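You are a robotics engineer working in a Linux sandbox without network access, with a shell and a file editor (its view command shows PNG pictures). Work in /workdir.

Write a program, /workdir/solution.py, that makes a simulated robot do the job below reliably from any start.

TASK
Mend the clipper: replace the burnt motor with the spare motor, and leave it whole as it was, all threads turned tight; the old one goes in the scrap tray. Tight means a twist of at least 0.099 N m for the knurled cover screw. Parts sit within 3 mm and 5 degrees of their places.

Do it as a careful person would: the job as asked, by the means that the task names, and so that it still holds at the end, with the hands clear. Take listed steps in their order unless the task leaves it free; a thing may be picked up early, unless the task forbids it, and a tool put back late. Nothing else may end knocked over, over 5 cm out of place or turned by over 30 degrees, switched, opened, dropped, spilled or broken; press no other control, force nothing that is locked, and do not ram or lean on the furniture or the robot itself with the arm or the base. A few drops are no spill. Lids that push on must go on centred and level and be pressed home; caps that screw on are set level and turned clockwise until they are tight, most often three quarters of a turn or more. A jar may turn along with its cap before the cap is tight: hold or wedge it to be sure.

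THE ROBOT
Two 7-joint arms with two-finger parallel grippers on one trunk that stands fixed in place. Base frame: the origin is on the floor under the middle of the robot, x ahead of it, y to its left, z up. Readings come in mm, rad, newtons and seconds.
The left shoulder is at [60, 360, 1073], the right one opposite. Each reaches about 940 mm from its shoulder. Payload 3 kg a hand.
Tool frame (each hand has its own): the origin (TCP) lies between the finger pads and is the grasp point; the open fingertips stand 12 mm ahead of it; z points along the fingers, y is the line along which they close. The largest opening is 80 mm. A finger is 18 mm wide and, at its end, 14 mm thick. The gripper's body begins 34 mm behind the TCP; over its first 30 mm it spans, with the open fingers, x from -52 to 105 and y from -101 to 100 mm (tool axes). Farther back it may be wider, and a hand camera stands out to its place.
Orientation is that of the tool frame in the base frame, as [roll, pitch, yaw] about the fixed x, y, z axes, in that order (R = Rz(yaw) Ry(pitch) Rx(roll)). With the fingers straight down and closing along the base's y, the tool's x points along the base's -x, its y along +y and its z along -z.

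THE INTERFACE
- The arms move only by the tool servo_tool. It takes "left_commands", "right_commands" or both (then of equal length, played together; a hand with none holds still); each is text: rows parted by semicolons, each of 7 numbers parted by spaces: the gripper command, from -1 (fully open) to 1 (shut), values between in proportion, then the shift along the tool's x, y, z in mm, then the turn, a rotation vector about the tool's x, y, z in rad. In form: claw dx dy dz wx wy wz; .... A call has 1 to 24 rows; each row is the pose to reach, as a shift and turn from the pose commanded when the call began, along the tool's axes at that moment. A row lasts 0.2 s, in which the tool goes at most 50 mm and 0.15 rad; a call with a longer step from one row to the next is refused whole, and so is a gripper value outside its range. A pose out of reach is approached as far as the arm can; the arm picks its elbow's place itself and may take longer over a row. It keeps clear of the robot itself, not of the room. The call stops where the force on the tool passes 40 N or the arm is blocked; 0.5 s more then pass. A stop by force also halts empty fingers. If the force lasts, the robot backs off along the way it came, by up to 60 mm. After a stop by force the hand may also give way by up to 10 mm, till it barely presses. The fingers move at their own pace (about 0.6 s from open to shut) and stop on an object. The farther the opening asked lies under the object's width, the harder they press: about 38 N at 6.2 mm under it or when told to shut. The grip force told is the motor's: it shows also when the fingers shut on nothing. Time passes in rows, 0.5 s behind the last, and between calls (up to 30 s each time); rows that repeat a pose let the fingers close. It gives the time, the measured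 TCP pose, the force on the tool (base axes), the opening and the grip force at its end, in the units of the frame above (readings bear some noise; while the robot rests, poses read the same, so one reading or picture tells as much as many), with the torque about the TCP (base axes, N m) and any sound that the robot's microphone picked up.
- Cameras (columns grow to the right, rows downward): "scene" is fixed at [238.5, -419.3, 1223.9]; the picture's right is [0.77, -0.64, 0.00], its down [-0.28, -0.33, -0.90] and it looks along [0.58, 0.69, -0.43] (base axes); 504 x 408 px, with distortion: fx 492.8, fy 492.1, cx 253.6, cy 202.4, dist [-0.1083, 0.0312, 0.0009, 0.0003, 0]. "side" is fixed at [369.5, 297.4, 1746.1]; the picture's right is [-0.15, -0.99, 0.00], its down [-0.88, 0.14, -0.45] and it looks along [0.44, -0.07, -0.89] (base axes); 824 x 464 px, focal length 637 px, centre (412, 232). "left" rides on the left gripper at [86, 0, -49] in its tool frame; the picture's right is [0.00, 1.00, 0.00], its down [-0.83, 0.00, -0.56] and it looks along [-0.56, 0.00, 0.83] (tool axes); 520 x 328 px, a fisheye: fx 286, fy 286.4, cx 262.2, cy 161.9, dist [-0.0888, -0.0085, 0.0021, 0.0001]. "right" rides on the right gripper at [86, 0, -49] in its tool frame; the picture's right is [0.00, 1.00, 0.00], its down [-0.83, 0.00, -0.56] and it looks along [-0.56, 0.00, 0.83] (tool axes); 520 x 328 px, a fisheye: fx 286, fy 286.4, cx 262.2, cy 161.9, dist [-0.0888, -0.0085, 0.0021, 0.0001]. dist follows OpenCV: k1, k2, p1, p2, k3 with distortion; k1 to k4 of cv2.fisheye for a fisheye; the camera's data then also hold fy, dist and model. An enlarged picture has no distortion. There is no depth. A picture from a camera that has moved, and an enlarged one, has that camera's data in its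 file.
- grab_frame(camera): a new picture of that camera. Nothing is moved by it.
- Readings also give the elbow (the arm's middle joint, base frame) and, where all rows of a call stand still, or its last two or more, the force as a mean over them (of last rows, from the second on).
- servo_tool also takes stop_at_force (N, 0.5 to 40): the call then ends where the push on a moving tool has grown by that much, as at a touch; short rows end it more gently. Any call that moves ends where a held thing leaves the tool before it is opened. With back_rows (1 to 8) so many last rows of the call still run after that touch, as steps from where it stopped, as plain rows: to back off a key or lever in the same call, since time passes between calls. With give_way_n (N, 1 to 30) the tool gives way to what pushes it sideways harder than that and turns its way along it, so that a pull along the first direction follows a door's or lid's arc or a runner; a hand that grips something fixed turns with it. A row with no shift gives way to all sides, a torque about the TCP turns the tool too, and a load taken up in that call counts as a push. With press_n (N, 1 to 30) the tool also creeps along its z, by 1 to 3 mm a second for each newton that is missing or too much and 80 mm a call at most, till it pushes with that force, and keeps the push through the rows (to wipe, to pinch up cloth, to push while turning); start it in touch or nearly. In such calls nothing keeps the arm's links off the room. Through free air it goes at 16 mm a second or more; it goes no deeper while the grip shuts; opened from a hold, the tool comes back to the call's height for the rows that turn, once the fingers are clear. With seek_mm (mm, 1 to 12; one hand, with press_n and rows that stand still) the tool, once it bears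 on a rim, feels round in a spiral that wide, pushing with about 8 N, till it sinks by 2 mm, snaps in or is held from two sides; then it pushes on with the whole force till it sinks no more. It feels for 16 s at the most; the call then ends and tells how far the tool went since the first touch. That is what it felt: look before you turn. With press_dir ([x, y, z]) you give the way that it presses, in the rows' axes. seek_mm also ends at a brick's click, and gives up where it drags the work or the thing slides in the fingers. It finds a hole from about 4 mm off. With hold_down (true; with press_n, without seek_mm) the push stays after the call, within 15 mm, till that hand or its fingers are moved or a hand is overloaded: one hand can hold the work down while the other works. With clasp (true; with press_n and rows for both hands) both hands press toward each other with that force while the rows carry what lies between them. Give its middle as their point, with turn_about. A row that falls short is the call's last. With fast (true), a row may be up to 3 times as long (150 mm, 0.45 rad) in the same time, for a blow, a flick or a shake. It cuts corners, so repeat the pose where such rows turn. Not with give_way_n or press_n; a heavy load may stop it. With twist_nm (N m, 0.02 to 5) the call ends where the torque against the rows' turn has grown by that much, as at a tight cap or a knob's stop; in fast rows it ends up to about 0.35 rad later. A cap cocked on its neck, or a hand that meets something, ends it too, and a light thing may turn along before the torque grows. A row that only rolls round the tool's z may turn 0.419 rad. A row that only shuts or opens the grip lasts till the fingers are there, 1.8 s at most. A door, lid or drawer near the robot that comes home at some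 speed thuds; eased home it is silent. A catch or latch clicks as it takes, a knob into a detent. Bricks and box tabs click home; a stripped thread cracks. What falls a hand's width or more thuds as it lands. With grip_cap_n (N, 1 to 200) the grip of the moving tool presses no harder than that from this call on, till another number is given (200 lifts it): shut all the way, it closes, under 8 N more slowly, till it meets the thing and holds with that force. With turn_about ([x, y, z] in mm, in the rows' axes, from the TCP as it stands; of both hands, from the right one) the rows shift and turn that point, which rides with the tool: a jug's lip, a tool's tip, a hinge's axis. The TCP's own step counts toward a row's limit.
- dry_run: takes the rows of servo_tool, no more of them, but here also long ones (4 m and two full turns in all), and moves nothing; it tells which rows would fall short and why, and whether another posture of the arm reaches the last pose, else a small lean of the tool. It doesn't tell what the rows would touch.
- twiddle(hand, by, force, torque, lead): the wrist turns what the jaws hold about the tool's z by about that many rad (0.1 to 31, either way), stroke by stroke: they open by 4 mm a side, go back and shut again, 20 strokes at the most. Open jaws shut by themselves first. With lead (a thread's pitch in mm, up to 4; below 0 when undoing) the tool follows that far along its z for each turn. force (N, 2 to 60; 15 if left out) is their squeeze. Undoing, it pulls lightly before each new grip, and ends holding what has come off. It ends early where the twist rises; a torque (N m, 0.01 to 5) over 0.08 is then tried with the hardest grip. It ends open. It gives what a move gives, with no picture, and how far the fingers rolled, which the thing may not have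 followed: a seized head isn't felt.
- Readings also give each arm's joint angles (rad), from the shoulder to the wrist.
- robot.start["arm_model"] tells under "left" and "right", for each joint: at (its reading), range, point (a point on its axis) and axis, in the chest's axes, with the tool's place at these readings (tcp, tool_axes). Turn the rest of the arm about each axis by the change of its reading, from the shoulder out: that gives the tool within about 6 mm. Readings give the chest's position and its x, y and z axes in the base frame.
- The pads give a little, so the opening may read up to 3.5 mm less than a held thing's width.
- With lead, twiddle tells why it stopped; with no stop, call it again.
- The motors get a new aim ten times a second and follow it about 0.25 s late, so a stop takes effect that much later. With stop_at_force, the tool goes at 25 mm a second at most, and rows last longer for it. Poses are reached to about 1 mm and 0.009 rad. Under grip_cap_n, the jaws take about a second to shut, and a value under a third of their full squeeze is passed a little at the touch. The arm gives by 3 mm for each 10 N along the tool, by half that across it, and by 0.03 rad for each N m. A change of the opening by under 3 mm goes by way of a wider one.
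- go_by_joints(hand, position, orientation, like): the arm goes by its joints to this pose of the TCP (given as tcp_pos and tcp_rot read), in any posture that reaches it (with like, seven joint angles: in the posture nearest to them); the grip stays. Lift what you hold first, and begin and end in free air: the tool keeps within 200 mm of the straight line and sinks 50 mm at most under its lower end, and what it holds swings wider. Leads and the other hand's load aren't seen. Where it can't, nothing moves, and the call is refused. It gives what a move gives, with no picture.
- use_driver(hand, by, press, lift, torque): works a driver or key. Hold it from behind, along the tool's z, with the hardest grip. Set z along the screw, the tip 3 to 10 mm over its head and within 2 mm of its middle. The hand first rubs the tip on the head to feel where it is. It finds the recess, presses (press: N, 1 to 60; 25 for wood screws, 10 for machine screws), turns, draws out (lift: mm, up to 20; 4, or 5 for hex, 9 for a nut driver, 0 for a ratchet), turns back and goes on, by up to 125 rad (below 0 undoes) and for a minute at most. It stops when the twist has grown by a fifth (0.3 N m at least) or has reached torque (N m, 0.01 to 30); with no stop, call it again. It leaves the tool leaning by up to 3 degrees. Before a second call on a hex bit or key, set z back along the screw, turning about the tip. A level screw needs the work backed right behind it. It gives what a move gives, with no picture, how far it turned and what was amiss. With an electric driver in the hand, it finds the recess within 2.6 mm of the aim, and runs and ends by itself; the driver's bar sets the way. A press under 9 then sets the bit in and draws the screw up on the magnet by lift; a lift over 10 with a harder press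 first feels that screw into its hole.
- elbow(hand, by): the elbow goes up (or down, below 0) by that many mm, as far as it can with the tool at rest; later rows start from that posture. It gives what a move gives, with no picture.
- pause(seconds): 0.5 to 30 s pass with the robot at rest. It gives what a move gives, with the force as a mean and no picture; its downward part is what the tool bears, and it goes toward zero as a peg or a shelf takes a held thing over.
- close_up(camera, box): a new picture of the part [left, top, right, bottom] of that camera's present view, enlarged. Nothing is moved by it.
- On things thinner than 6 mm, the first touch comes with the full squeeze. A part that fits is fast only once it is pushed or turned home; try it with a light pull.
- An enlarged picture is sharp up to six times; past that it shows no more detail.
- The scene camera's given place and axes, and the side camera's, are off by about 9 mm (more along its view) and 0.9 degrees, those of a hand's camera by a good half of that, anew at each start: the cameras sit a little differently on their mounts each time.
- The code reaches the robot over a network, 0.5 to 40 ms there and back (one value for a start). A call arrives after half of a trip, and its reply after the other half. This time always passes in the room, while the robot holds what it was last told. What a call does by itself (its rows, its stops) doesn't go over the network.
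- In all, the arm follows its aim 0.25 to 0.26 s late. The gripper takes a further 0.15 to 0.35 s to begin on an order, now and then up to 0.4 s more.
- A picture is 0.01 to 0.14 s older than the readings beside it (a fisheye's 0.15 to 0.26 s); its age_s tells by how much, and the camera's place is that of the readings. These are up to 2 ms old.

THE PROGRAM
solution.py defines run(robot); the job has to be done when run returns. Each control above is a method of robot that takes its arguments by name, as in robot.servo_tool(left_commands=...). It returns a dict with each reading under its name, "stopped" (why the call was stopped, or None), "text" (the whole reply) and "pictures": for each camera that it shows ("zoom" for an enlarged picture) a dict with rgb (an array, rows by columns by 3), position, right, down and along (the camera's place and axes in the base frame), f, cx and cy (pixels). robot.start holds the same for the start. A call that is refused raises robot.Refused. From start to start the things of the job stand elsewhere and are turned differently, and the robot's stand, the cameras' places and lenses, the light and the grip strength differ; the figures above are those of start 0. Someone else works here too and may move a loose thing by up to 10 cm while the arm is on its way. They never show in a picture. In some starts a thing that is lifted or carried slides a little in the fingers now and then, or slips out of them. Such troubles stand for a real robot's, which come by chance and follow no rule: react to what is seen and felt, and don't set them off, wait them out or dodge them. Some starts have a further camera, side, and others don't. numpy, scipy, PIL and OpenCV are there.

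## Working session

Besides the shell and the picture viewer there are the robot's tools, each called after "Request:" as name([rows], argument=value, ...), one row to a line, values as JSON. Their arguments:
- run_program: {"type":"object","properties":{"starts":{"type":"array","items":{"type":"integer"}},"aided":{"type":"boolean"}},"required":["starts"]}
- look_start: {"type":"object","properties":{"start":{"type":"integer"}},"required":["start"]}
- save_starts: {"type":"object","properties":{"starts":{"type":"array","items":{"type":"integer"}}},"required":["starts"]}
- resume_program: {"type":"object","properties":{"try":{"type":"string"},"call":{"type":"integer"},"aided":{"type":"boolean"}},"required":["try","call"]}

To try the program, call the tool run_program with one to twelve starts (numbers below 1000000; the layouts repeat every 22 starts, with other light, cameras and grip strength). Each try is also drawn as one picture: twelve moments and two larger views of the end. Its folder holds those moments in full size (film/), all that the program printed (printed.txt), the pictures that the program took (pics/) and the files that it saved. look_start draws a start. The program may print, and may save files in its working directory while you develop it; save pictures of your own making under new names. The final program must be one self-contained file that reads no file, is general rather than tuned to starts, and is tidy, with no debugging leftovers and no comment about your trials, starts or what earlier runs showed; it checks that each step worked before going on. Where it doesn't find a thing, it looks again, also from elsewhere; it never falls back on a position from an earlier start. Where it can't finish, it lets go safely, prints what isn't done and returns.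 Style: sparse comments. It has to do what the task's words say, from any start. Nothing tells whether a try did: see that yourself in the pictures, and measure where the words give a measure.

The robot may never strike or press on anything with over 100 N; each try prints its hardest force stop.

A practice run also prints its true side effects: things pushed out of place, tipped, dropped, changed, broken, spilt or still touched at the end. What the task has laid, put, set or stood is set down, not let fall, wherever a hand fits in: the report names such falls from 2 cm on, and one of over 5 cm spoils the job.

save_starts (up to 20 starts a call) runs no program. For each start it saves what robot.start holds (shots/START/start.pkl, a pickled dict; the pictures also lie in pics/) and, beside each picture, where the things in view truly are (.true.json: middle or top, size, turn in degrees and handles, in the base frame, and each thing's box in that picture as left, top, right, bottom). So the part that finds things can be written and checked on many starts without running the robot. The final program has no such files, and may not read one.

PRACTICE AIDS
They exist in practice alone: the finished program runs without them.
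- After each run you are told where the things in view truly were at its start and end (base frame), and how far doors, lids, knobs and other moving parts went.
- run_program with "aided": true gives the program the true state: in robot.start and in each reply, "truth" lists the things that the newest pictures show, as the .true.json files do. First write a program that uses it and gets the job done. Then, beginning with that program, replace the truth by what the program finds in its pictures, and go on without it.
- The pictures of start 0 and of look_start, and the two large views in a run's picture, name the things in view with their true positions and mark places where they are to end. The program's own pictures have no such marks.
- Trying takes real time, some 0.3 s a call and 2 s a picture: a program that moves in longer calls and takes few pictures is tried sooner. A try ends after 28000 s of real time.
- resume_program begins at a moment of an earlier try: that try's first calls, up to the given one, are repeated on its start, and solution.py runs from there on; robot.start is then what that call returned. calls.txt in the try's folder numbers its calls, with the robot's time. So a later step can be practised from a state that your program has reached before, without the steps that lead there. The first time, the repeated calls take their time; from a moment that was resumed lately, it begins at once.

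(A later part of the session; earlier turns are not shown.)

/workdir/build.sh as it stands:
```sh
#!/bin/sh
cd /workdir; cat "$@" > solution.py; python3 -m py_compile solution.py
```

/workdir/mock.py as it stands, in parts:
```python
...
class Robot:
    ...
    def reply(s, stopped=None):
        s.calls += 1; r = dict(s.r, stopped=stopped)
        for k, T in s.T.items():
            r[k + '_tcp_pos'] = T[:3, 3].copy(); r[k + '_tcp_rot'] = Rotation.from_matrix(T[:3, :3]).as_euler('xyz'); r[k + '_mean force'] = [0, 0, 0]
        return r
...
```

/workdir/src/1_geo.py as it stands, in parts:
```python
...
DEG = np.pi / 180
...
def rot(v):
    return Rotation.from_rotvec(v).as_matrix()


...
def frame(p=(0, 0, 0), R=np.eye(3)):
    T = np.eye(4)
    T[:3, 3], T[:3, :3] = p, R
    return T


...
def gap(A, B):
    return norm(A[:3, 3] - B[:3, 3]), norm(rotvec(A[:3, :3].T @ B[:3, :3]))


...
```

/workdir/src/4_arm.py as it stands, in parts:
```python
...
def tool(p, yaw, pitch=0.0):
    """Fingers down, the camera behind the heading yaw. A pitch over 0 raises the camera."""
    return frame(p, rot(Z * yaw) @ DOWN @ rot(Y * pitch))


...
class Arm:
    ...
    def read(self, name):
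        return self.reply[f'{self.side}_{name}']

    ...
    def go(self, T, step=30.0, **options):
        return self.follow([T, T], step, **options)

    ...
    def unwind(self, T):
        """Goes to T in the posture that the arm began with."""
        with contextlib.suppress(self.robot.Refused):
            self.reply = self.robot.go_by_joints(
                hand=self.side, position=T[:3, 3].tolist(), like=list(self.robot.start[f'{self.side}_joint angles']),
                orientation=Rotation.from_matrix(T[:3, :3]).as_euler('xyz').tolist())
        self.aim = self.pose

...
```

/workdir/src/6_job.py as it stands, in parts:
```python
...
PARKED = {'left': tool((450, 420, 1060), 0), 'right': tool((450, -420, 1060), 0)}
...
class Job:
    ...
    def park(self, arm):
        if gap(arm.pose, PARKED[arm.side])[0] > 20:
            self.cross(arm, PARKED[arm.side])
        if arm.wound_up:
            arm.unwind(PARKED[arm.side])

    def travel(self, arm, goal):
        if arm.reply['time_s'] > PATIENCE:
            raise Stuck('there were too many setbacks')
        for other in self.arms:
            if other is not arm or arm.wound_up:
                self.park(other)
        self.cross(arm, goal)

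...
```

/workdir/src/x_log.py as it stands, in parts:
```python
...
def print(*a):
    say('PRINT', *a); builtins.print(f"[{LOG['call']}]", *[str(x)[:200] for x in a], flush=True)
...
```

```bash
cd /workdir && cat src/5_bench.py src/3_parts.py
```

```text
# What is known of the bench

CELL, VOXEL = 2.5, 3.0
FAINT, LIKELY, SURE = 0.38, 0.5, 0.68  # scores of a model in pictures
XS, YS = np.arange(350, 1100, CELL), np.arange(-620, 780, CELL)
PLAN = grid(XS, YS, [0]).reshape(len(XS), len(YS), 3)


def from_above(view, image, z):
    """An image of this view, laid onto the plan at the height z."""
    return sample(image, view.project(PLAN + Z * z))


def patches(mask, least):
    n, labels, stats, _ = cv2.connectedComponentsWithStats(mask.astype(np.uint8))
    order = np.argsort(-stats[:, cv2.CC_STAT_AREA])
    return [labels == i for i in order if i and stats[i, cv2.CC_STAT_AREA] * CELL ** 2 > least]


def cells(pts):
    i = np.round((pts[..., :2] - PLAN[0, 0, :2]) / CELL).astype(int)
    return tuple(np.moveaxis(np.clip(i, 0, np.array(PLAN.shape[:2]) - 1), -1, 0))


def learn_mat_hue(view):
    hue = view.hue[view.log.mean(2) > np.percentile(view.log, 25)]
    blueness = hue[:, 1] - hue[:, 0]
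    view.mat_hue[:] = np.median(hue[blueness > np.percentile(blueness, 80)], axis=0)


def spot_clipper(view):
    """The best (score, pose) of the closed clipper among the red patches, at any likely bench height."""
    level, found = 780, [(0.0, None)]
    for patch in patches(from_above(view, view.likeness(RED), level) > 0.4, 3000)[:6]:
        pts = PLAN[patch] + Z * level
        along = np.linalg.svd(pts - pts.mean(0), full_matrices=False)[2][0]
        ray, yaw = pts.mean(0) - view.eye, np.arctan2(along[1], along[0])
        poses = [flat(*(view.eye + ray * (z + 35 - view.eye[2]) / ray[2] - Z * 35), yaw + back + turn) @ frame(X * 15)
                 for z in range(620, 870, 15) for back in (0, np.pi) for turn in (-0.06, 0, 0.06)]
        found += search([view], [*CLOSED, JIG], poses, 12, 3)[:1]
    return max(found, key=rank)


def calibrate(views, T, play):
    """Fits the camera's mount to its views of the closed clipper, whose x, y, z and yaw have that much play.
    Returns (score, pose)."""
    mount, marks = views[0].mount, np.array([(-29, 0, 59), (36.7, 0, 50), (15, 0, 50)])
    spread = np.array([4, 4, 4, 0.7, 0.7, 0.7, *play])
    sights = []
    for view in views:
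        _, B = match([view], [*CLOSED, JIG], [T], 14, 1.25, keep=1)
        sights.append(view.project(moved(B, marks)))

    def pose(x):
        mount[:] = x[:6]
        return nudged(T, [*x[6:9], 0, 0, x[9]])

    def misfit(x):
        pts = moved(pose(x), marks)
        return np.concatenate([(v.project(pts) - uv).ravel() / v.scale(pts[0]) / 0.5
                               for v, uv in zip(views, sights)] + [x / spread])

    first = least_squares(misfit, np.r_[mount, np.zeros(4)], loss='soft_l1', f_scale=2).x

    def items(x):
        B = pose(first + x)
        return [(v, CLOSED[::2], B, [(CLOSED[1:2], B)]) for v in views]

    x, score = fit(items, spread, (1, 0.6, 0.4, 0.25, 0.25))
    return score, pose(first + x)


def lattice(lo, hi):
    return np.stack(np.meshgrid(*map(np.arange, lo, hi, [VOXEL] * 3), indexing='ij'), -1)


def coloured(views, colour, space):
    """How well all views show a colour at each point of a lattice."""
    like = [0.1 + sample(view.likeness(colour), view.project(space.reshape(len(space), -1, 3))) for view in views]
    return (np.prod(like, 0) ** (1 / len(views))).reshape(space.shape[:3])


def tumbled(views, part, p, others):
    """The best (score, pose) of a part that may lie at any angle near p. Colours narrow the choice, edges settle it."""
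    space, turn = lattice(p - 24 - part.size / 2, p + 24 + part.size / 2), 20 * DEG
    strides = np.array(space.strides[:3]) // space.strides[2]
    pieces = [(s.inner - part.middle, coloured(views, s.colour, space)) for s in part.solids if s.colour]
    core = uniform_filter(pieces[0][1], 5) * (abs(space - p) < 24).all(3)
    spots, rough = np.argsort(-core, axis=None)[:2000], []
    for lean in np.arange(0, 3.2 if part.size < 50 else 1.5, turn):
        for yaw, spin in grid(np.linspace(0, 2 * np.pi, int(17 * np.sin(lean)) + 1, endpoint=False),
                              np.arange(0, max(part.turn, 0.1), turn)):
            R = rot(Z * yaw) @ rot(Y * lean) @ rot(Z * spin)
            score = np.prod([like.take(spots[:, None] + np.round(pts @ R.T / VOXEL).astype(int) @ strides, mode='clip').mean(1)
                             for pts, like in pieces], 0)
            rough.append((score.max(), frame(space.reshape(-1, 3)[spots[score.argmax()]], R) @ frame(-part.middle)))
    rough.sort(key=rank, reverse=True)
    best = search(views, part.solids, [T for _, T in rough[:250]], 6, 3, others, (X, Y, Z))[:15]
    poses = [nudged(T, [0, 0, 0, *w], part.middle) for _, T in best for w in grid(*[(-6, 0, 6)] * 3)]
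    return match(views, part.solids, poses, 2, 2, others, (X, Y, Z), (X, Y, Z), 8, part.middle)


def label_up(views, T):
    """A motor's pose, turned over if need be: its two flats look alike but for the label on the top."""
    votes = 0
    for view, (sign, pose) in itertools.product(views, ((1, T), (-1, T @ OVERTURNED))):
        patch = moved(pose, LABEL)
        ray = view.eye - patch.mean((0, 1))
        facing = max(pose[:3, 2] @ ray / norm(ray) - 0.3, 0)
        votes += sign * facing * np.log(np.clip(view.texture(patch) / 0.025, 1 / 3, 3))
    return T if votes >= 0 else T @ OVERTURNED


def scorched(views, T):
    """Whether the can of the motor at T is brown rather than bright."""
    pts = moved(T, BURNT.solids[0].inner)[None]
    return np.mean([sample(v.likeness(BROWN) - v.likeness(STEEL), v.project(pts)) for v in views]) > 0.2


def distance(pts, boxes):
    return np.min([np.maximum(lo - pts, pts - hi).max(-1).min(-1) for lo, hi in boxes], axis=0)


class Bench:
    def __init__(self):
        self.z, self.poses, self.card, self.mat, self.wall = None, {}, [], None, np.inf

    def chart(self, views):
        """Maps the free mat, the wall behind it and the instruction card."""
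        self.mat = np.zeros(PLAN.shape[:2], bool)
        for view in views:
            self.mat |= from_above(view, view.likeness(MAT), self.z) > 0.4
        self.mat = cv2.morphologyEx(self.mat.astype(np.uint8), cv2.MORPH_CLOSE, np.ones((3, 3))) > 0
        self.mat = np.any(patches(self.mat, 20000), axis=0)
        self.wall = np.percentile(XS[::-1][self.mat[::-1].argmax(0)][self.mat.any(0)], 80) + 5
        self.card, view = [], views[0]
        covered = self.in_sight(view, [TRAY]) & (from_above(view, view.likeness(MAT) + view.likeness(YELLOW), self.z) < 0.4)
        card = sum(patches(cv2.morphologyEx(covered.astype(np.uint8), cv2.MORPH_OPEN, np.ones((15, 15))), 4000),
                   np.zeros(self.mat.shape)) > 0
        first = card.argmax(0)
        on_mat = card.any(0) & self.mat[first - 6, np.arange(len(YS))]
        if on_mat.sum() > 40:
            x, y = XS[first[on_mat]], YS[on_mat]
            slope = max(np.arange(-0.4, 0.4, 0.005), key=lambda k: (abs(x - k * y - np.median(x - k * y)) < 2).sum())
            T = flat(np.median(x - slope * y) - CELL, 0, self.z, -np.arctan(slope)) @ frame(R=rot(Y * CARD_LEAN))
            eye, pts = moved(inv(T), view.eye), moved(inv(T), PLAN[card] + Z * self.z)
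            pts = pts[pts[:, 0] < 80]
            # Its ends show either as the edges of its face or as those of its foot.
            spans = pts[:, 1], eye[1] + (pts[:, 1] - eye[1]) * eye[0] / (eye[0] - pts[:, 0])
            lo, hi = max(map(np.min, spans)) - CELL, min(map(np.max, spans)) + CELL
            self.card = [([(np.array([0, lo, -100]), np.array([300, hi, CARD_HEIGHT]))], T)]

    def things(self, skip):
        return [(part.boxes, T) for part, T in self.poses.items() if part not in skip] + self.card

    def clearance(self, pts, skip=()):
        """How far a set of points, or each of several sets, stays from the mat and all things."""
        gaps = [distance(moved(inv(T), pts), boxes) for boxes, T in self.things(skip)]
        return np.min([pts[..., 2].min(-1) - self.z, *gaps], axis=0)

    def to_wall(self, poses, pts):
        return self.wall - max(moved(T, pts)[:, 0].max() for T in poses)

    def room(self, skip):
        """For each cell of the plan, the distance to the nearest thing or the mat's edge."""
        free = self.mat.astype(np.uint8)
        for part, T in self.poses.items():
            if part is not skip:
                corners = moved(T, np.vstack([grid(*zip(*box)) for box in part.boxes]))
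                cv2.fillConvexPoly(free, cv2.convexHull(np.column_stack(cells(corners)[::-1]).astype(np.int32)), 0)
        return cv2.distanceTransform(free, cv2.DIST_L2, 5) * CELL

    def around(self, part, p):
        """The things that may hide this part at p."""
        return [(other.solids[:1] if other is BODY else other.solids, T) for other, T in self.poses.items()
                if other not in (part, TRAY) and norm(p - T[:3, 3]) < 60 + (other.size + part.size) / 2]

    def in_tray(self, p):
        return TRAY in self.poses and (abs(moved(inv(self.poses[TRAY]), p)) < (46, 36, 26)).all()

    def recheck(self, views, part, span=24):
        """Looks for a part near its known pose and notes where it is."""
        T = self.poses[part]
        turns = [nudged(T, [0, 0, 0, 0, 0, a], part.middle) for a in ((0,) if part.turn == 0 or span < 8 else (-6, 0, 6))]
        score, T = match(views, part.solids, turns, span, 1 if span < 8 else 2, self.around(part, T[:3, 3]), keep=2,
                         about=part.middle)
        if score > FAINT:
            self.poses[part] = T
        return score > FAINT

    def refit_clipper(self, views):
        """Notes how the open clipper lies in its jig. The parts that sit in it go along."""
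        was = self.poses[BODY]
        others = self.around(BODY, was[:3, 3])
        first = match(views[:1], BODY.solids, [was], 6, 1, others)[1]

        def pose(x):
            return nudged(first, [*x[:3], 0, 0, x[3]])

        x, score = fit(lambda x: [(v, BODY.solids, pose(x), others) for v in views], (3, 3, 1, 3), (1.5, 1, 0.6, 0.35, 0.25))
        if score > 0.45:
            change = pose(x * (1, 1, 0, 1)) @ inv(was)
            self.poses.update({part: change @ T for part, T in self.poses.items() if self.fitted(part)})
        return score > 0.45

    def fitted(self, part):
        """Whether the part lies in the clipper or on it."""
        return (abs(moved(inv(self.poses[BODY]) @ self.poses[part], part.middle)[:2]) < (110, 30)).all()

    def seated(self, part):
        gaps = [gap(T, self.poses[part]) for T in self.homes(part)]
        return any(off < 2.8 and (turn < 4 * DEG or not part.turn) for off, turn in gaps)

    def threaded(self, part):
        return part is SCREW and self.fitted(part) and self.seated(part)

    def any_way(self, part, p):
        """The poses in which a part may lie flat at p."""
        floor = self.z + 4 * self.in_tray(p)
        return [part.resting(rot(Z * yaw) @ R, *p[:2], floor) for i, R in enumerate(part.rests)
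                for yaw in np.arange(0, max(2 * np.pi if i else part.turn, 0.1), min(9 / part.size, 0.18))]

    def homes(self, part):
        """The poses in which a part sits in the clipper or in its stand."""
        seats = [self.poses[BODY] @ frame(SEATS[part])] if part in SEATS else []
        return seats + [shifted(seats[0], Z * THREAD), shifted(self.poses[STAND], Z * 6)] if part is SCREW else seats

    def possible(self, part, T):
        """Whether a part at T would be clear of the mat and of other things, roughly."""
        return self.clearance(moved(T, [part.middle])) > -5 and moved(T, part.pts)[:, 2].min() > self.z - 3

    def identify(self, views, part, p, any_angle):
        """The best (score, pose) of a part near p, lying flat or in its seat or, if asked, at any angle."""
        others = self.around(part, p)
        guesses = self.any_way(part, p) + [T for T in self.homes(part) if norm(moved(T, part.middle) - p) < 30]
        score, T = match(views, part.solids, guesses, 20, 2, others, keep=5, about=part.middle)
        score *= self.possible(part, T)
        if score < SURE and any_angle:
            other, odd = tumbled(views, part, p, others)
            score, T = (other, odd) if self.possible(part, odd) and other > score + 0.04 else (score, T)
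        if part in (BURNT, SPARE) and scorched(views, T) != (part is BURNT):
            return 0.0, T
        return score, label_up(views, T) if part is SPARE else T

    def coloured_spots(self, views, part, p, reach):
        """The few free points near p round which all views show the part's colour."""
        space, found, sizes = lattice(p - reach, p + reach), [], np.sort(part.hi - part.lo)
        like = uniform_filter(coloured(views, part.solids[0].colour, space), int(sizes[1] / VOXEL / 1.3))
        like *= self.clearance(space[..., None, :]) > sizes[0] / 4
        while like.max() > 0.25 and len(found) < 3:
            found.append(space.reshape(-1, 3)[like.argmax()])
            like[norm(space - found[-1], axis=3) < 30] = 0
        return found

    def in_sight(self, view, skip):
        """The cells of the plan in which this view shows bare mat or a skipped thing, as far as is known."""
        table = np.zeros(self.mat.shape, np.uint8)
        cv2.fillConvexPoly(table, np.int32(cv2.boxPoints(cv2.minAreaRect(cv2.findNonZero(np.uint8(self.mat))))), 1)
        seen = (cv2.erode(table, np.ones((9, 9))) > 0) & view.inside(view.project(PLAN + Z * self.z))
        things = [([block(*zip(lo, hi), weight=0) for lo, hi in boxes], T) for boxes, T in self.things(skip)]
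        seen[seen] = unhidden(PLAN[seen] + Z * self.z, view.eye, things + view.hidden_by)
        return cv2.erode(seen.astype(np.uint8), np.ones((3, 3))) > 0

    def candidates(self, view, part, least):
        """Places that show this part's colour and shape at least that plainly, the likeliest first."""
        skip = [] if part is SCREW else [TRAY]  # the tray's yellow passes for brass
        like = from_above(view, view.likeness(part.solids[0].colour), self.z) * self.in_sight(view, skip)
        blur = 0.4 * np.sqrt(np.prod(part.hi[:2] - part.lo[:2])) / CELL
        (xx, xy), (_, yy) = map(np.gradient, np.gradient(cv2.GaussianBlur(like, (0, 0), blur)))
        peak = -((xx + yy) / 2 + np.hypot((xx - yy) / 2, xy)) * blur ** 2
        found = []
        while len(found) < 3 and peak.max() > least:
            p, strength = PLAN.reshape(-1, 3)[peak.argmax()], peak.max()
            for _ in range(3):
                near = norm(PLAN - p, axis=2) < part.size / 2 + 10
                p = np.average(PLAN[near], 0, like[near] + 1e-6)
            peak[near] = peak.flat[peak.argmax()] = 0
            ray = view.eye - p - Z * self.z
            p = p + Z * self.z + ray / ray[2] * part.middle[2]
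            poses = [part.resting(rot(Z * yaw), *p[:2], self.z) for yaw in np.arange(0, max(part.turn, 0.1), 0.26)]
            found.append((strength * search([view], part.solids, poses, 12, 3)[0][0], p))
        return [p for _, p in sorted(found, key=rank, reverse=True)]


# The things of the job. Each has x toward the comb and its origin under its middle.

# Colours: log(red / green) and log(blue / green) against those of the mat, and their spread.
MAT, STEEL, CREAM, BROWN = (0.0, 0.0, 0.07), (0.16, -0.14, 0.08), (0.24, -0.26, 0.13), (0.38, -0.3, 0.16)
BLUE, RED, BRASS, YELLOW = (-0.15, 0.26, 0.13), (0.88, -0.07, 0.33), (0.45, -0.85, 0.4), (0.39, -1.3, 0.45)


@dataclass
class Grip:
    """A way to take a part from above or, with a face, from any side."""
    axis: np.ndarray  # along which the fingers close
    point: tuple
    width: float
    play: float = 15  # how much wider the fingers open
    lift: float = 2  # how much higher they may take it
    roll: float = 0  # how far they may lean sideways, in degrees
    cost: float = 0
    face: tuple = None  # half the size of what the pads can bear on


class Part:
    """rests: its other ways to lie. turn: the least turn about z after which it looks the same."""

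    def __init__(self, name, solids, grips=(), rests=(), turn=2 * np.pi):
        self.name, self.solids, self.grips, self.turn = name, solids, grips, turn
        self.rests = [np.eye(3)] + [rot(np.array(r) * DEG) for r in rests]
        self.pts = np.vstack([s.pts for s in solids])
        self.lo, self.hi = self.pts.min(0), self.pts.max(0)
        self.middle, self.size = (self.lo + self.hi) / 2, max(self.hi - self.lo)
        self.boxes = [(s.lo, s.hi) for s in solids]
        self.skin = np.vstack([grid(*[np.linspace(a, b, int((b - a) / 9) + 2) for a, b in zip(*box)])
                               for box in self.boxes])

    def resting(self, R, x, y, floor):
        """The pose with orientation R and the middle over (x, y), lying on the height floor."""
        T = shifted(frame(R=R), (x, y, 0) - R @ self.middle)
        return shifted(T, Z * (floor - moved(T, self.pts)[:, 2].min()))


def block(x, y, z, colour=None, **options):
    return Solid(grid(x, y, z), colour, **options)


def ring(r, z, x=0.0, weight=1.0):
    return Solid(turned([(r, z - 0.02), (r, z + 0.02)]) + X * x, weight=weight, step=1)


def motor(can, cap):
    arc = np.linspace(-1, 1, 7) * np.arcsin(10 / 13.5)
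    section = [(s * 13.5 * np.cos(a), 10 + 13.5 * np.sin(a)) for s in (1, -1) for a in arc]
    rods = [turned([(r, a), (r, b)], 12)[:, [2, 0, 1]] + Z * 10 for r, a, b in ((1, 19, 29), (3.9, 29, 37))]
    return [Solid(np.array([(x, *p) for x in (-14, 19) for p in section]), can),
            Solid(np.array([(x, *p) for x in (-19, -14) for p in section]), cap),
            Solid(rods[0], weight=0.5), Solid(rods[1], BRASS)]


def cover_solids(at=(0, 0, 0)):
    shoulder = [(11 * (1 - np.cos(a)), 13.3 + 14.6 * np.sin(a)) for a in np.linspace(0, np.pi / 2, 7)]
    return [Solid(rounded(85, 22.8, 12.4, [(0, 0), *shoulder]) + at, RED, step=4),
            Solid(grid((30.1, 51.7), (-5.72, 5.72), (27.7, 29.25)) + at)]


def screw_head(at=(0, 0, 0)):
    return Solid(turned([(7.85, 11.1), (7.85, 20.1), (7.05, 20.9)]) + at, BRASS, step=1)


MOTOR_GRIPS = [Grip(Y, (0, 0, 15), 27, lift=4, roll=14), Grip(Y, (0, 0, 21), 27, play=10, roll=14, cost=10),
               Grip(X, (9, 0, 15), 56, lift=4, cost=24), Grip(Y, (0, 0, 10), 27, play=10, roll=40, face=(12, 0, 2)),
               Grip(X, (9, 0, 10), 56, play=10, face=(0, 3, 3)), Grip(Z, (0, 0, 10), 23, play=8, roll=30, face=(12, 8, 0)),
               *[Grip(Y, (x, 0, 10), 27, play=10, cost=20, face=(3, 0, 2)) for x in (-15, 15)]]
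MOTOR_RESTS = [(90, 0, 0), (-90, 0, 0), (0, -90, 0)]
LABEL = grid(np.arange(-9, 14, 0.3), np.arange(-6, 6, 0.3), [20]).reshape(-1, 40, 3)
OVERTURNED = frame(Z * 20, rot(X * np.pi))
BOX_RESTS = [(0, 90, 0), (90, 0, 0), (180, 0, 0)]

SCREW = Part('screw', [screw_head(), Solid(turned([(2, 0.5), (2, 11)], 12), step=1)],
             [Grip(Y, (0, 0, 24.5), 16, lift=0),
              *[Grip(rot(Z * yaw * DEG) @ Y, (0, 0, 15.8), 16, play=10, face=(0, 0, 4.5)) for yaw in range(0, 180, 15)],
              Grip(Z, (0, 0, 10.7), 20, play=10, cost=10, face=(1.4, 1.4, 0))],
             [(0, 90, 0), (180, 0, 0)], turn=0)
COVER = Part('cover', cover_solids(),
             [*[Grip(Y, (x, 0, 17), 46, cost=abs(x) / 4) for x in (0, 20, 40)],
              Grip(Y, (0, 0, 8), 46, roll=15, face=(12, 0, 8)), Grip(Z, (0, 0, 14), 28, roll=15, face=(12, 12, 0))],
             [(90, 0, 0), (-90, 0, 0)])
CLAMP = Part('clamp', [block((-6.6, 6.6), (-17.3, 17.3), (20.8, 23.5), BLUE),
                       block((-6.6, 6.6), (-5.9, 5.9), (23.5, 31.7), BLUE),
                       *[block((-6.6, 6.6), (s * 14.4, s * 17.3), (0, 20.8), BLUE) for s in (1, -1)]],
             [Grip(Y, (0, 0, 24.5), 35), *[Grip(Y, (x, 0, 24.5), 35, cost=12) for x in (-5, 5)],
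              Grip(X, (0, 0, 31), 13.2, cost=20),
              Grip(Y, (0, 0, 13), 35, play=10, face=(6, 0, 10)), Grip(X, (0, 0, 25), 13.2, play=10, face=(0, 9, 5)),
              Grip(Y, (0, 0, 27.7), 11.8, play=8, cost=10, face=(6, 0, 4))], BOX_RESTS, turn=np.pi)
YOKE = Part('yoke', [block((-6, 6), (-13, 13), (15, 24), CREAM),
                     *[block((-6, 6), (s * 4.5, s * 13), (0, 15), CREAM) for s in (1, -1)]],
            [Grip(Y, (0, 0, 22.5), 26), Grip(Y, (0, 0, 13), 26, play=10, face=(6, 0, 11)),
             Grip(X, (0, 0, 14), 12, play=10, face=(0, 12, 10)), Grip(Z, (0, 0, 12), 24, play=10, face=(6, 8, 0))],
            BOX_RESTS, turn=np.pi)
BURNT = Part('burnt motor', motor(BROWN, None), MOTOR_GRIPS, MOTOR_RESTS)
SPARE = Part('spare motor', motor(STEEL, STEEL), MOTOR_GRIPS, MOTOR_RESTS)
STAND = Part('screw stand', [Solid(turned([(14, 0), (14, 4)]), STEEL), Solid(turned([(8, 4), (8, 16)]), STEEL),
                             ring(3.9, 16.05)], turn=0)
TRAY = Part('scrap tray', [Solid(rounded(55, 45, 8, [(2, 0), (0, 22)]), YELLOW, step=3)], turn=np.pi)
TRAY.boxes = [(np.array(a), np.array(b)) for a, b in (
    ((-55, -45, 0), (55, 45, 4)), ((-55, -45, 0), (-49, 45, 22)), ((49, -45, 0), (55, 45, 22)),
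    ((-55, -45, 0), (55, -39, 22)), ((-55, 39, 0), (55, 45, 22)))]

# The clipper's origin is on the mat, under the middle of the motor's can.
SEATS = {BURNT: (0, 0, 12), SPARE: (0, 0, 12), CLAMP: (0, 0, 12), YOKE: (33, 0, 12),
         COVER: (-15, 0, 21), SCREW: (-29, 0, 38)}
INNER = SPARE, YOKE, CLAMP
JIG = block((-114.3, 111.7), (-33.2, 33.2), (0, 6.5), step=4)
CLOSED = [screw_head(SEATS[SCREW]), *cover_solids(SEATS[COVER])]
BODY = Part('clipper', [Solid(turned([(4.95, 33.5), (4.95, 43.3)]) - X * 29, BRASS, step=1), ring(3.2, 43.35, -29),
                        Solid(rounded(85.2, 22.7, 11, [(4, 9), (0, 16), (0, 20.7)]) - X * 15, weight=0.6, step=3)])
BODY.boxes = [(np.array(a), np.array(b)) for a, b in (
    ((-115, -33, 0), (112, 33, 6.5)), ((-81, -30, 0), (-64, 30, 15)), ((42, -30, 0), (60, 30, 15)),
    ((-109, -10, 0), (-101, 10, 15)), ((-101, -23, 0), (102, 23, 20.5)), ((-101, -20, 0), (-38, 20, 28)),
    ((48, -23, 0), (102, 23, 27)), ((-34, -5, 0), (-24, 5, 44)))]
PITCH, THREAD = 0.7, 4.3
CARD_LEAN, CARD_HEIGHT = 27 * DEG, 300
```

```bash
cd /workdir && cat src/1_geo.py src/2_vis.py; cat mock.py | head -60
```

```text
"""Replaces the burnt motor of a hair clipper. Units: mm, rad, N, N m."""
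import contextlib
import functools
import itertools
from dataclasses import dataclass, replace
from operator import itemgetter

import cv2
import numpy as np
from scipy.ndimage import uniform_filter
from scipy.optimize import least_squares
from scipy.spatial import ConvexHull
from scipy.spatial.transform import Rotation

X, Y, Z = np.eye(3)
DOWN = np.diag([-1., 1., -1.])
DEG = np.pi / 180
inv, norm, rank = np.linalg.inv, np.linalg.norm, itemgetter(0)


class Setback(Exception):
    """A step did not work and may be tried afresh."""


class Misfit(Setback):
    """A part does not go into its place as it is held."""


class Stuck(Exception):
    """The job cannot be finished."""


# Poses

def rot(v):
    return Rotation.from_rotvec(v).as_matrix()


def rotvec(R):
    return Rotation.from_matrix(R[:3, :3]).as_rotvec()


def frame(p=(0, 0, 0), R=np.eye(3)):
    T = np.eye(4)
    T[:3, 3], T[:3, :3] = p, R
    return T


def flat(x, y, z, yaw=0.0):
    return frame((x, y, z), rot(Z * yaw))


def moved(T, pts):
    return np.asarray(pts, float) @ T[:3, :3].T + T[:3, 3]


def shifted(T, d):
    return frame(d) @ T


def nudged(T, x, about=(0, 0, 0)):
    """T shifted by x[:3] and turned by x[3:] fiftieths of a rad about one of its own points."""
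    c = moved(T, about)
    return frame(c + x[:3], rot(np.asarray(x[3:]) / 50)) @ shifted(T, -c)


def heading(T):
    return np.arctan2(T[1, 0], T[0, 0])


def tilt(T):
    return np.arccos(np.clip(T[2, 2], -1, 1))


def wrap(a):
    return (a + np.pi) % (2 * np.pi) - np.pi


def gap(A, B):
    return norm(A[:3, 3] - B[:3, 3]), norm(rotvec(A[:3, :3].T @ B[:3, :3]))


def grid(*axes):
    return np.array(list(itertools.product(*axes)), float)


# Shapes

def turned(profile, n=24):
    """Points of a body of revolution about z; the profile lists (radius, z)."""
    a = np.arange(n) * 2 * np.pi / n
    return np.vstack([np.c_[r * np.cos(a), r * np.sin(a), np.full(n, z)] for r, z in profile])


def rounded(hx, hy, r, levels, n=6):
    """Points of a box with round upright corners; levels lists (inset, z)."""
    pts = []
    for k, (sx, sy) in enumerate(((1, 1), (-1, 1), (-1, -1), (1, -1))):
        for a in (k + np.arange(n + 1) / n) * np.pi / 2:
            pts += [(sx * (hx - r) + (r - d) * np.cos(a), sy * (hy - r) + (r - d) * np.sin(a), z) for d, z in levels]
    return np.array(pts)


class Solid:
    """A convex piece with points along its edges. With weight 0 it only hides other pieces."""

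    def __init__(self, pts, colour=None, weight=1.0, step=1.5):
        hull = ConvexHull(pts)
        self.pts, self.colour = pts[hull.vertices], colour
        self.lo, self.hi = pts.min(0), pts.max(0)
        self.inner = (self.lo + self.hi) / 2 + grid(*[(-0.25, 0, 0.25)] * 3) * (self.hi - self.lo)
        self.planes = np.unique(hull.equations.round(5), axis=0)
        rows = []
        for i, (tri, near) in enumerate(zip(hull.simplices, hull.neighbors)):
            for k, j in enumerate(near):
                n1, n2 = hull.equations[i, :3], hull.equations[j, :3]
                if i < j and n1 @ n2 < 0.99999 and weight:
                    a, b = pts[np.delete(tri, k)]
                    size = norm(b - a)
                    n = max(1, round(size / step))
                    rows += [[*(a + (b - a) * (m + 0.5) / n), *((b - a) / size), *n1, *n2, weight * size / n / step]
                             for m in range(n)]
        self.edges = np.array(rows).reshape(-1, 13)

    def hides(self, pts, eye):
        normals, offsets = self.planes[:, :3], self.planes[:, 3:]
        d0 = normals @ pts.T + offsets
        slope = normals @ eye[:, None] + offsets - d0 + 1e-9
        t, entering = -d0 / slope, slope < 0
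        depth = np.where(entering, 1, t).min(0, initial=1) - np.where(entering, t, 0).max(0, initial=0)
        return depth * norm(eye - pts, axis=1) > 0.4


def unhidden(pts, eye, others):
    seen = np.ones(len(pts), bool)
    for solids, pose in others:
        ends = (np.vstack([pts, eye]) - pose[:3, 3]) @ pose[:3, :3]
        lo, hi = ends.min(0), ends.max(0)
        for solid in solids:
            if (lo < solid.hi).all() and (hi > solid.lo).all():
                seen &= ~solid.hides(ends[:-1], ends[-1])
    return seen


def visible_edges(solids, T, eye, others):
    """Points, tangents and weights of the outline and creases seen from eye, in the model's frame."""
    e = moved(inv(T), eye)
    out = []
    for s in solids:
        E = s.edges
        f1, f2 = (((e - E[:, :3]) * E[:, k:k + 3]).sum(1) > 0 for k in (6, 9))
        crease = f1 & f2 & ((E[:, 6:9] * E[:, 9:12]).sum(1) < 0.8)
        E = np.c_[E[:, :6], E[:, 12] * np.where(crease, 0.4, 1)][(f1 != f2) | crease]
        out.append(E[unhidden(E[:, :3], e, [([o for o in solids if o is not s], np.eye(4))])])
    E = np.vstack(out)
    E = E[unhidden(moved(T, E[:, :3]), eye, others)]
    return E[:, :3], E[:, 3:6], E[:, 6]


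# Pictures

@functools.lru_cache
def correction(*mount):
    return frame(mount[:3], rot(np.array(mount[3:]) / 100))


def camera_pose(pic):
    return frame(pic['position'], np.array([pic['right'], pic['down'], pic['along']], float).T)


class View:
    """A picture with its camera. A camera's views share mount, which corrects its given place,
    and mat_hue, from which colours are reckoned."""

    def __init__(self, pic, mount, mat_hue=(0, 0), hidden_by=()):
        self.pic, self.mount, self.mat_hue, self.hidden_by = pic, mount, mat_hue, list(hidden_by)
        self.rgb = np.asarray(pic['rgb'])
        self.given = camera_pose(pic)
        self.log = np.log(self.rgb.astype(np.float32) + 12)
        self.hue = cv2.GaussianBlur(self.log[..., ::2] - self.log[..., 1:2], (0, 0), 1)
        self.cache = {}

    @property
    def T(self):
        return self.given @ correction(*self.mount)

    @property
    def eye(self):
        return self.T[:3, 3]

    def project(self, pts):
        return project(self.pic, self.T, pts)

    def inside(self, uv, margin=2):
        h, w = self.rgb.shape[:2]
        return ((uv > margin) & (uv < [w - 1 - margin, h - 1 - margin])).all(-1)

    def scale(self, p):
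        return self.pic['f'] / norm(p - self.eye)

    def likeness(self, colour):
        if colour not in self.cache:
            off = norm(self.hue - self.mat_hue - colour[:2], axis=2) / colour[2]
            self.cache[colour] = np.exp(-0.5 * off ** 2).astype(np.float32)
        return self.cache[colour]

    def tint(self, solids, T, others=(), shifts=np.zeros((1, 3))):
        """A factor up to 1 for how well the colours agree with the model, at each shift."""
        total, area = np.zeros(len(shifts)), 1e-9
        for solid in solids:
            pts = moved(T, solid.inner)
            pts = pts[unhidden(pts, self.eye, [*others, *self.hidden_by]) & self.inside(self.project(pts))]
            if solid.colour and len(pts):
                size = np.prod(np.sort(solid.hi - solid.lo)[1:])
                total += size * sample(self.likeness(solid.colour), self.project(pts + shifts[:, None])).mean(1)
                area += size
        return 0.35 + 0.65 * np.minimum(total / area / 0.5, 1)

    def texture(self, patch):
        """How much fine print shows on a grid of points."""
        grey = sample(self.log.mean(2), self.project(patch))
        return np.percentile(abs(cv2.GaussianBlur(grey, (0, 0), 0.8) - cv2.GaussianBlur(grey, (0, 0), 3.5)), 65)

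    def slopes(self, blur):
        if blur not in self.cache:
            im = cv2.GaussianBlur(self.log, (0, 0), blur)
            grey = im.mean(2, keepdims=True)
            im = np.dstack([grey, 1.5 * (im[..., :1] - im[..., 2:]), 1.5 * (im[..., 1:2] - grey)])
            self.cache[blur] = [cv2.Sobel(im, cv2.CV_32F, *d, ksize=3, scale=blur * 2.5 / 8) for d in ((1, 0), (0, 1))]
        return self.cache[blur]

    def strength(self, uv, normal, blur=1.3):
        """How plainly an edge with that normal shows at each pixel, 0 to 1."""
        gx, gy = (sample(g, uv) for g in self.slopes(blur))
        nx, ny = normal[..., :1], normal[..., 1:]
        across, along = ((gx * nx + gy * ny) ** 2).sum(-1), ((gy * nx - gx * ny) ** 2).sum(-1)
        e = np.sqrt(np.maximum(across - 2 * along, 0))
        return e / (e + 0.15)

    def contour(self, solids, T, others=()):
        P, t, w = visible_edges(solids, T, self.eye, [*others, *self.hidden_by])
        uv = self.project(moved(T, P))
        d = self.project(moved(T, P + t)) - uv
        size = norm(d, axis=1) + 1e-9
        keep = self.inside(uv, 4)
        w = w * np.minimum(size / self.scale(T[:3, 3]), 1)
        return P[keep], uv[keep], (np.c_[-d[:, 1], d[:, 0]] / size[:, None])[keep], w[keep]

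    def agreement(self, solids, T, others, shifts, step):
        """How well edges and colours bear out the model at each of the shifts, which lie step apart."""
        P, _, normal, w = self.contour(solids, T, others)
        if len(P) < 8:
            return np.zeros(len(shifts))
        k = slice(None, None, len(P) // 150 + 1)
        blur = max(1.3, round(1.2 * step * self.scale(T[:3, 3])) / 2)
        e = self.strength(self.project(moved(T, P[k]) + shifts[:, None]), normal[None, k], blur)
        return e @ w[k] / w[k].sum() * self.tint(solids, T, others, shifts)


def project(pic, T, pts):
    P = (np.asarray(pts, float) - T[:3, 3]) @ T[:3, :3]
    x = P[..., :2] / np.maximum(P[..., 2:], 1e-3)
    if pic.get('model') == 'fisheye':
        r = np.maximum(norm(x, axis=-1, keepdims=True), 1e-9)
        t = np.arctan(r)
        x = x * t * np.polyval([*pic['dist'][3::-1], 1], t * t) / r
    return x * [pic['f'], pic.get('fy', pic['f'])] + [pic['cx'] - 0.5, pic['cy'] - 0.5]


def sample(image, uv):
    return cv2.remap(image, np.ascontiguousarray(uv, np.float32), None, cv2.INTER_LINEAR)


def search(views, solids, poses, span, step, others=(), slides=(X, Y)):
    """Slides each pose along some axes. Returns (score, best pose) for each, the best first."""
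    shifts, found = grid(*[np.arange(-span, span + step / 2, step)] * len(slides)) @ np.array(slides), []
    for T in poses:
        score = np.mean([view.agreement(solids, T, others, shifts, step) for view in views], axis=0)
        found.append((score.max(), shifted(T, shifts[score.argmax()])))
    return sorted(found, key=rank, reverse=True)


def match(views, solids, poses, span, step, others=(), slides=(X, Y), turns=(Z,), keep=3, about=(0, 0, 0)):
    """The best (score, pose) of a model that may slide along some axes and turn about others."""
    best, n = (0.0, poses[0]), len(slides)
    for _, T in search(views, solids, poses, span, step, others, slides)[:keep]:
        def pose(x, T=T):
            return nudged(T, [*(x[:n] @ np.array(slides)), *(x[n:] @ np.reshape(turns, (-1, 3)))], about)

        x, score = fit(lambda x: [(view, solids, pose(x), others) for view in views], [4] * n + [6] * len(turns),
                       (0.7 * step, 1, 0.6, 0.35, 0.25))
        score *= np.mean([view.tint(solids, pose(x), others) for view in views])
        if score > best[0]:
            best = (score, pose(x))
    return best


def fit(items, prior, reach=(2.0, 1.2, 0.7, 0.4, 0.25)):
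    """Pulls model edges onto picture edges. items(x) lists (view, solids, pose, others) for parameters x,
    whose spreads prior gives. Returns x and the share of the edges that the pictures bear out."""
    n = len(prior)
    x, stiff, score = np.zeros(n), 1 / np.square(np.asarray(prior, float)), 0.0
    for sigma in reach:
        found = []
        for view, solids, T, others in items(x):
            P, uv, normal, w = view.contour(solids, T, others)
            px = view.scale(T[:3, 3])
            s = np.linspace(-3, 3, 37) * max(sigma * px, 1.5)
            e = np.zeros((0, len(s)))
            if len(P):
                e = view.strength(uv[:, None] + normal[:, None] * s[:, None], normal[:, None])
            found.append((P, uv, normal / px, w, np.broadcast_to(s / px, e.shape), e))

        def offsets(x):
            return np.concatenate([((v.project(moved(T, P)) - uv) * normal).sum(1)
                                   for (v, _, T, _), (P, uv, normal, *_) in zip(items(x), found)])

        w, s, e = (np.concatenate([f[k] for f in found]) for k in (3, 4, 5))
        if len(w) < 8:
            return x, 0.0
        J = np.array([offsets(x + d * 0.05) for d in np.eye(n)]).T / 0.05
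        before, after = np.roll(e, 1, 1), np.roll(e, -1, 1)
        peak = (e >= before) & (e > after)
        peak[:, [0, -1]] = False
        between = 0.5 * (before - after) / np.minimum(before + after - 2 * e, -1e-6)
        s = s + (s[:, 1:2] - s[:, :1]) * np.clip(between, -0.5, 0.5)
        dx = np.zeros(n)
        for _ in range(6):
            like = peak * e ** 2 * np.exp(-0.5 * ((s - (J @ dx)[:, None]) / sigma) ** 2)
            total = like.sum(1) + 1e-9
            trust = w * total / (total + 0.1) / max(sigma, 0.5) ** 2
            dx = np.linalg.solve(J.T @ (J * trust[:, None]) + np.diag(stiff),
                                 J.T @ (trust * (like * s).sum(1) / total) - stiff * x)
        x = x + dx
        support = peak * np.minimum(e / 0.45, 1) * np.exp(-0.5 * ((s - (J @ dx)[:, None]) / 0.45) ** 2)
        score = float(w @ support.max(1) / w.sum())
    items(x)
    return x, score


# kinematic stand-in: checks row limits and the flow of the job, with perfect sight
import sys, os, json, glob, pickle
os.makedirs('/tmp/mock', exist_ok=True); os.chdir('/tmp/mock')
src = ''.join(open(f).read() for f in sorted(glob.glob('/workdir/src/[0-9]_*.py')))
exec(compile(src, 'sol', 'exec'))
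def world(n):
    f = sorted(glob.glob(f'/workdir/runs/*_start{n}/bench.pkl'))
    if f: return pickle.load(open(f[-1], 'rb'))
    T = {}
    for f in glob.glob(f'/workdir/shots/{n}/pics/*.true.json'):
        for t in json.load(open(f))['things']: T[t['name']] = t
    b = flat(*T['hair clipper body']['centre'][:2], 742, -np.pi / 2)
    P = {'clipper': b, 'screw stand': b @ frame((-175, 10, 0)), 'spare motor': SPARE.resting(rot(Z * T['spare motor']['yaw'] * DEG), *T['spare motor']['centre'][:2], 742),
         'scrap tray': flat(*(T['scrap tray'].get('top') or T['scrap tray']['centre'])[:2], 742, T['scrap tray']['yaw'] * DEG)}
    mat = (abs(PLAN[..., 0] - b[0, 3] - 40) < 210) & (abs(PLAN[..., 1] - 130) < 500)
    return 742, P, [([(np.array([0, 58, -100]), np.array([300, 480, 300]))], flat(b[0, 3] + 52, b[1, 3] + 29, 742) @ frame(R=rot(Y * CARD_LEAN)))], mat
class Robot:
    class Refused(Exception): pass
    def __init__(s, n):
        s.start = pickle.load(open('/workdir/shots/0/start.pkl', 'rb')); s.r = dict(s.start); s.t = 0; s.calls = 0; s.turn = 0; s.least = {}
        s.T = {k: frame(s.start[k + '_tcp_pos'], Rotation.from_euler('xyz', s.start[k + '_tcp_rot']).as_matrix()) for k in ('left', 'right')}
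    def reply(s, stopped=None):
        s.calls += 1; r = dict(s.r, stopped=stopped)
        for k, T in s.T.items():
            r[k + '_tcp_pos'] = T[:3, 3].copy(); r[k + '_tcp_rot'] = Rotation.from_matrix(T[:3, :3]).as_euler('xyz'); r[k + '_mean force'] = [0, 0, 0]
        return r
    def pause(s, seconds): s.t += seconds; return s.reply()
    def twiddle(s, **k): return s.reply('torque')
    def servo_tool(s, left_commands=None, right_commands=None, **o):
        k = 'left' if left_commands else 'right'; rows = np.array([r.split() for r in (left_commands or right_commands).split(';')], float)
        assert len(rows) <= 24; T0 = s.T[k]; arm = getattr(s.job, k); s.t += 0.5
        for row in rows:
            T = T0 @ frame(row[1:4], rot(row[4:])); d, a = gap(s.T[k], T); w = rotvec(inv(s.T[k]) @ T); s.t += 0.2
            assert d <= 50 and (a <= 0.15 or a <= 0.419 and norm(w[:2]) < 1e-3), (d, a)
            if arm.spare_reach(T) < -1: print('   short', k, T[:3, 3].round(), round(arm.spare_reach(T)))
            f = sys._getframe(); names = []
            while f: names.append(f.f_code.co_name); f.f_code.co_name == 'put' and arm.part and setattr(s, 'goal', f.f_locals['goal'] @ arm.grasp); f = f.f_back
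            if 'put' in names and 'lower' in names and T[2, 3] < s.goal[2, 3]: s.T[k] = s.goal; return s.reply('force')
            if 'twist_nm' in o:
                s.turn += a
                if s.turn > 38: return s.reply('torque')
            s.T[k] = T; op = (1 - row[0]) * 40
            wide = next((fr for fr in [sys._getframe(i) for i in range(1, len(names))] if fr.f_code.co_name == 'take_hold'), None)
            s.r[k + '_gripper_width'] = arm.grip.width - 1 if arm.part else wide.f_locals['grip'].width - 1 if wide else max(op, 15)
        return s.reply()
for n in map(int, sys.argv[1:]):
    z, P, card, mat = world(n); robot = Robot(n); print('=== layout', n)
    P = {p: P[p.name] for p in (BODY, STAND, SPARE, TRAY)}
    Arm.photo = lambda self, p=None, half=None: type('V', (), dict(hidden_by=[]))()
    def survey(self):
        robot.job = self; b = self.bench; b.z, b.card, b.mat = z, card, mat; b.poses = dict(P); b.poses.update({p: P[BODY] @ frame(SEATS[p]) for p in (COVER, SCREW)})
    Job.survey = survey; Bench.recheck = lambda *a, **k: True; Job.check_grasp = lambda *a, **k: True; Job.confirm = lambda *a: None; Bench.refit_clipper = lambda *a: True; Job.hunt = lambda *a: None
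    if not hasattr(Job, 'plan0'): Job.plan0, Job.over0 = Job.plan, Job.over_screw
    import time
    def plan(self, part, goals, arms):
        t = time.time(); r, cost = Job.plan0(self, part, goals, arms)
        if r:
            out = []
            for T in ([self.bench.poses[part] @ r[1]] if part in self.bench.poses else []) + [r[3] @ r[1]]:
                lean, yaw, _ = r[0].split(T); out.append(f'{T[:3, 3].round()} yaw {yaw / DEG:.0f} reach {r[0].spare_reach(T):.0f} hand {self.bench.clearance(moved(T, HAND_POINTS), [part]):.0f}')
```

```bash
cd /workdir && cat > src/x_flip.py <<'EOF'


def run(robot):
    np.set_printoptions(precision=2, suppress=True)
    job = Job(robot); arm = job.left
    def show(tag): print(tag, np.array(arm.read('joint angles')), np.round(gap(arm.pose, T), 3), arm.wound_up, arm.reply['time_s'], arm.reply['stopped'])
    p = np.array([600, 50, 900.])
    yaw0 = -60
    T = tool(p, yaw0 * DEG); job.travel(arm, T); show('down')
    for az in (80, 40, 0, -30):
        T = frame(p, rot(rot(Z * az * DEG) @ Y * -60 * DEG)) @ tool(0 * Z, yaw0 * DEG); arm.go(T); show(f'az {az}')
    T = tool(p, yaw0 * DEG); job.travel(arm, T); show('after travel')
    T = PARKED['left']; job.park(arm); show('parked')
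    arm.reply = robot.go_by_joints(hand='left', position=T[:3, 3].tolist(), orientation=Rotation.from_matrix(T[:3, :3]).as_euler('xyz').tolist(), like=[0.3, -0.3, 0.1, 2.3, 2.9, -0.9, -2.8])
    arm.aim = arm.pose; show('wound'); print(arm.reply['text'])
    arm.unwind(T); show('unwound'); print(arm.reply['text'])
    T = tool(p, 0); job.travel(arm, T); show('after travel')
    job.park(arm)
EOF
./build.sh src/[0-9]_*.py src/x_flip.py; timeout 500 python3 mock.py 17 2>&1 | tail -30
```

```text
=== layout 17
arc -70 70
screw        10 left z24 lean 0: [850. 379. 772.] yaw -22 reach 5 hand 16 
cover        14 left z17 lean 0: [840. 219. 779.] yaw -90 reach 4 hand 28 -> [740. 415. 758.] yaw -90 reach 110 hand 24 1.3s
clamp        25 left z24 lean 0: [840. 204. 778.] yaw -90 reach 1 hand 26 -> [815. 445. 766.] yaw -90 reach 35 hand 10 1.2s
yoke         32 left z22 lean 10: [840. 171. 776.] yaw -90 reach 1 hand 30 -> [740. 280. 764.] yaw -90 reach 111 hand 21 
burnt motor no plan 9.3s
burnt motor  27 left z23 lean 7: [838. 204. 776.] yaw -90 reach 25 hand 22 -> [738. -56. 764.] yaw -90 reach 18 hand 40 
burnt motor  49 right z17 lean 20: [740. -56. 758.] yaw 90 reach 17 hand 20 -> [832. -11. 762.] yaw 198 reach 5 hand 24 2.4s
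spare motor  23 left z21 lean 7: [739.  33. 762.] yaw -186 reach 47 hand 31 -> [839. 204. 776.] yaw -90 reach 24 hand 22 1.5s
yoke         23 left z22 lean 10: [740. 280. 764.] yaw -90 reach 111 hand 21 -> [840. 171. 776.] yaw -90 reach 1 hand 30 
clamp        17 left z24 lean 0: [815. 445. 766.] yaw -90 reach 35 hand 10 -> [840. 204. 778.] yaw -90 reach 1 hand 26 
cover        14 left z17 lean 0: [740. 415. 758.] yaw -90 reach 110 hand 24 -> [840. 219. 779.] yaw -90 reach 4 hand 28 
screw        6 left z24 lean 10: [850. 379. 772.] yaw -32 reach 32 hand 15 -> [840. 233. 808.] yaw -60 reach 30 hand 31 1.1s
arc -70 70
The clipper is mended.
calls 237 time 428
```

Request:
run_program(starts=[103])

```text
start 103: the program ran to its end; ended at 39 s after 13 calls; force stops 0; side effects: none; picture: runs/039_start103/film.png
truly, at the start (base frame, mm): spare motor middle [830.0, 25.0, 752.0], turned -84.0 degrees; clipper cover middle [740.0, 120.0, 778.0], turned -90.0 degrees; knurled cover screw middle [740.0, 134.0, 790.0], turned -90.0 degrees; scrap tray top [743.0, -120.0, 746.0], turned -117.0 degrees; scrap tray middle [743.0, -120.0, 753.0], turned -117.0 degrees; leaflet middle [889.0, 420.0, 875.0], turned -90.0 degrees; hair clipper body middle [740.0, 105.0, 768.0], turned -90.0 degrees
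truly, at the end (base frame, mm): spare motor middle [830.0, 25.0, 752.0], turned -84.0 degrees; clipper cover middle [740.0, 120.0, 778.0], turned -90.0 degrees; knurled cover screw middle [740.0, 134.0, 790.0], turned -90.0 degrees; scrap tray top [743.0, -120.0, 746.0], turned -117.0 degrees
down [ 0.3   0.45  0.23  1.93 -0.14  0.78 -0.43] [0.83 0.  ] False 5.5 None
az 80 [ 0.8   0.8  -0.04  1.44 -0.78  1.63 -0.02] [0.32 0.  ] False 7.8 None
az 40 [ 0.85  0.51 -0.12  1.97 -1.27  1.05  0.62] [0.64 0.  ] False 9.7 None
az 0 [ 0.76  0.38 -0.18  2.16 -2.14  0.56  1.55] [1.07 0.01] True 11.6 None
az -30 [-0.77  1.04  1.23  2.21 -2.73  0.64  1.3 ] [0.24 0.01] True 15.0 None
after travel [-0.46  0.84  1.12  1.88 -0.89  1.04  0.01] [3.57 0.  ] False 22.7 None
parked [-2.16  0.87  2.15  2.52 -0.73  1.29  0.45] [3.51 0.  ] False 26.0 None
wound [-1.23 -0.81  0.95  2.52  0.67  1.26 -0.7 ] [0.45 0.  ] False 30.4 None
time_s: 30.4
left_tcp_pos: [450.0, 420.4, 1060.2]
left_tcp_rot: [3.14, -0.002, -3.14]
left_ft_force: [-0.8, 0.2, -0.3]
left_moment: [0.03, 0.01, 0.0]
left_gripper_width: 79.9
left_gripper_force: 0.0
left_joint angles: [-1.229, -0.813, 0.949, 2.519, 0.668, 1.257, -0.703]
left_elbow: [54.5, 152.4, 1326.0]
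right_tcp_pos: [449.4, -419.4, 1060.1]
right_tcp_rot: [3.142, 0.0, 3.141]
right_ft_force: [-0.7, 0.0, -0.4]
right_moment: [-0.05, 0.01, 0.0]
right_gripper_width: 80.0
right_gripper_force: 0.0
right_joint angles: [-0.044, -0.461, -0.101, 2.567, -0.052, 1.033, -0.108]
right_elbow: [-8.1, -366.4, 1391.3]
chest position: [0.0, -0.1, 1072.8]
chest axes: [[1.0, 0.0, 0.0001], [0.0, 1.0, 0.0], [-0.0001, 0.0, 1.0]]
unwound [-0.35 -0.47  0.19  2.57  0.09  1.04 -0.23] [0.41 0.  ] False 32.5 None
time_s: 32.5
left_tcp_pos: [449.8, 420.3, 1060.2]
left_tcp_rot: [3.138, 0.0, -3.14]
left_ft_force: [-0.1, 0.7, -0.8]
left_moment: [-0.01, -0.01, 0.0]
left_gripper_width: 79.9
left_gripper_force: 0.1
left_joint angles: [-0.351, -0.466, 0.188, 2.566, 0.094, 1.037, -0.229]
left_elbow: [-0.2, 323.7, 1393.3]
right_tcp_pos: [449.5, -419.4, 1060.1]
right_tcp_rot: [3.142, 0.0, 3.141]
right_ft_force: [0.2, -0.2, -0.1]
right_moment: [-0.03, 0.0, -0.03]
right_gripper_width: 80.0
right_gripper_force: 0.2
right_joint angles: [-0.044, -0.461, -0.101, 2.567, -0.052, 1.033, -0.108]
right_elbow: [-8.1, -366.4, 1391.3]
chest position: [0.1, 0.0, 1072.8]
chest axes: [[1.0, 0.0, 0.0], [0.0, 1.0, 0.0], [0.0, 0.0, 1.0]]
after travel [ 0.07  0.49  0.48  1.92 -0.31  0.81  0.73] [1.77 0.  ] False 35.8 None
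```

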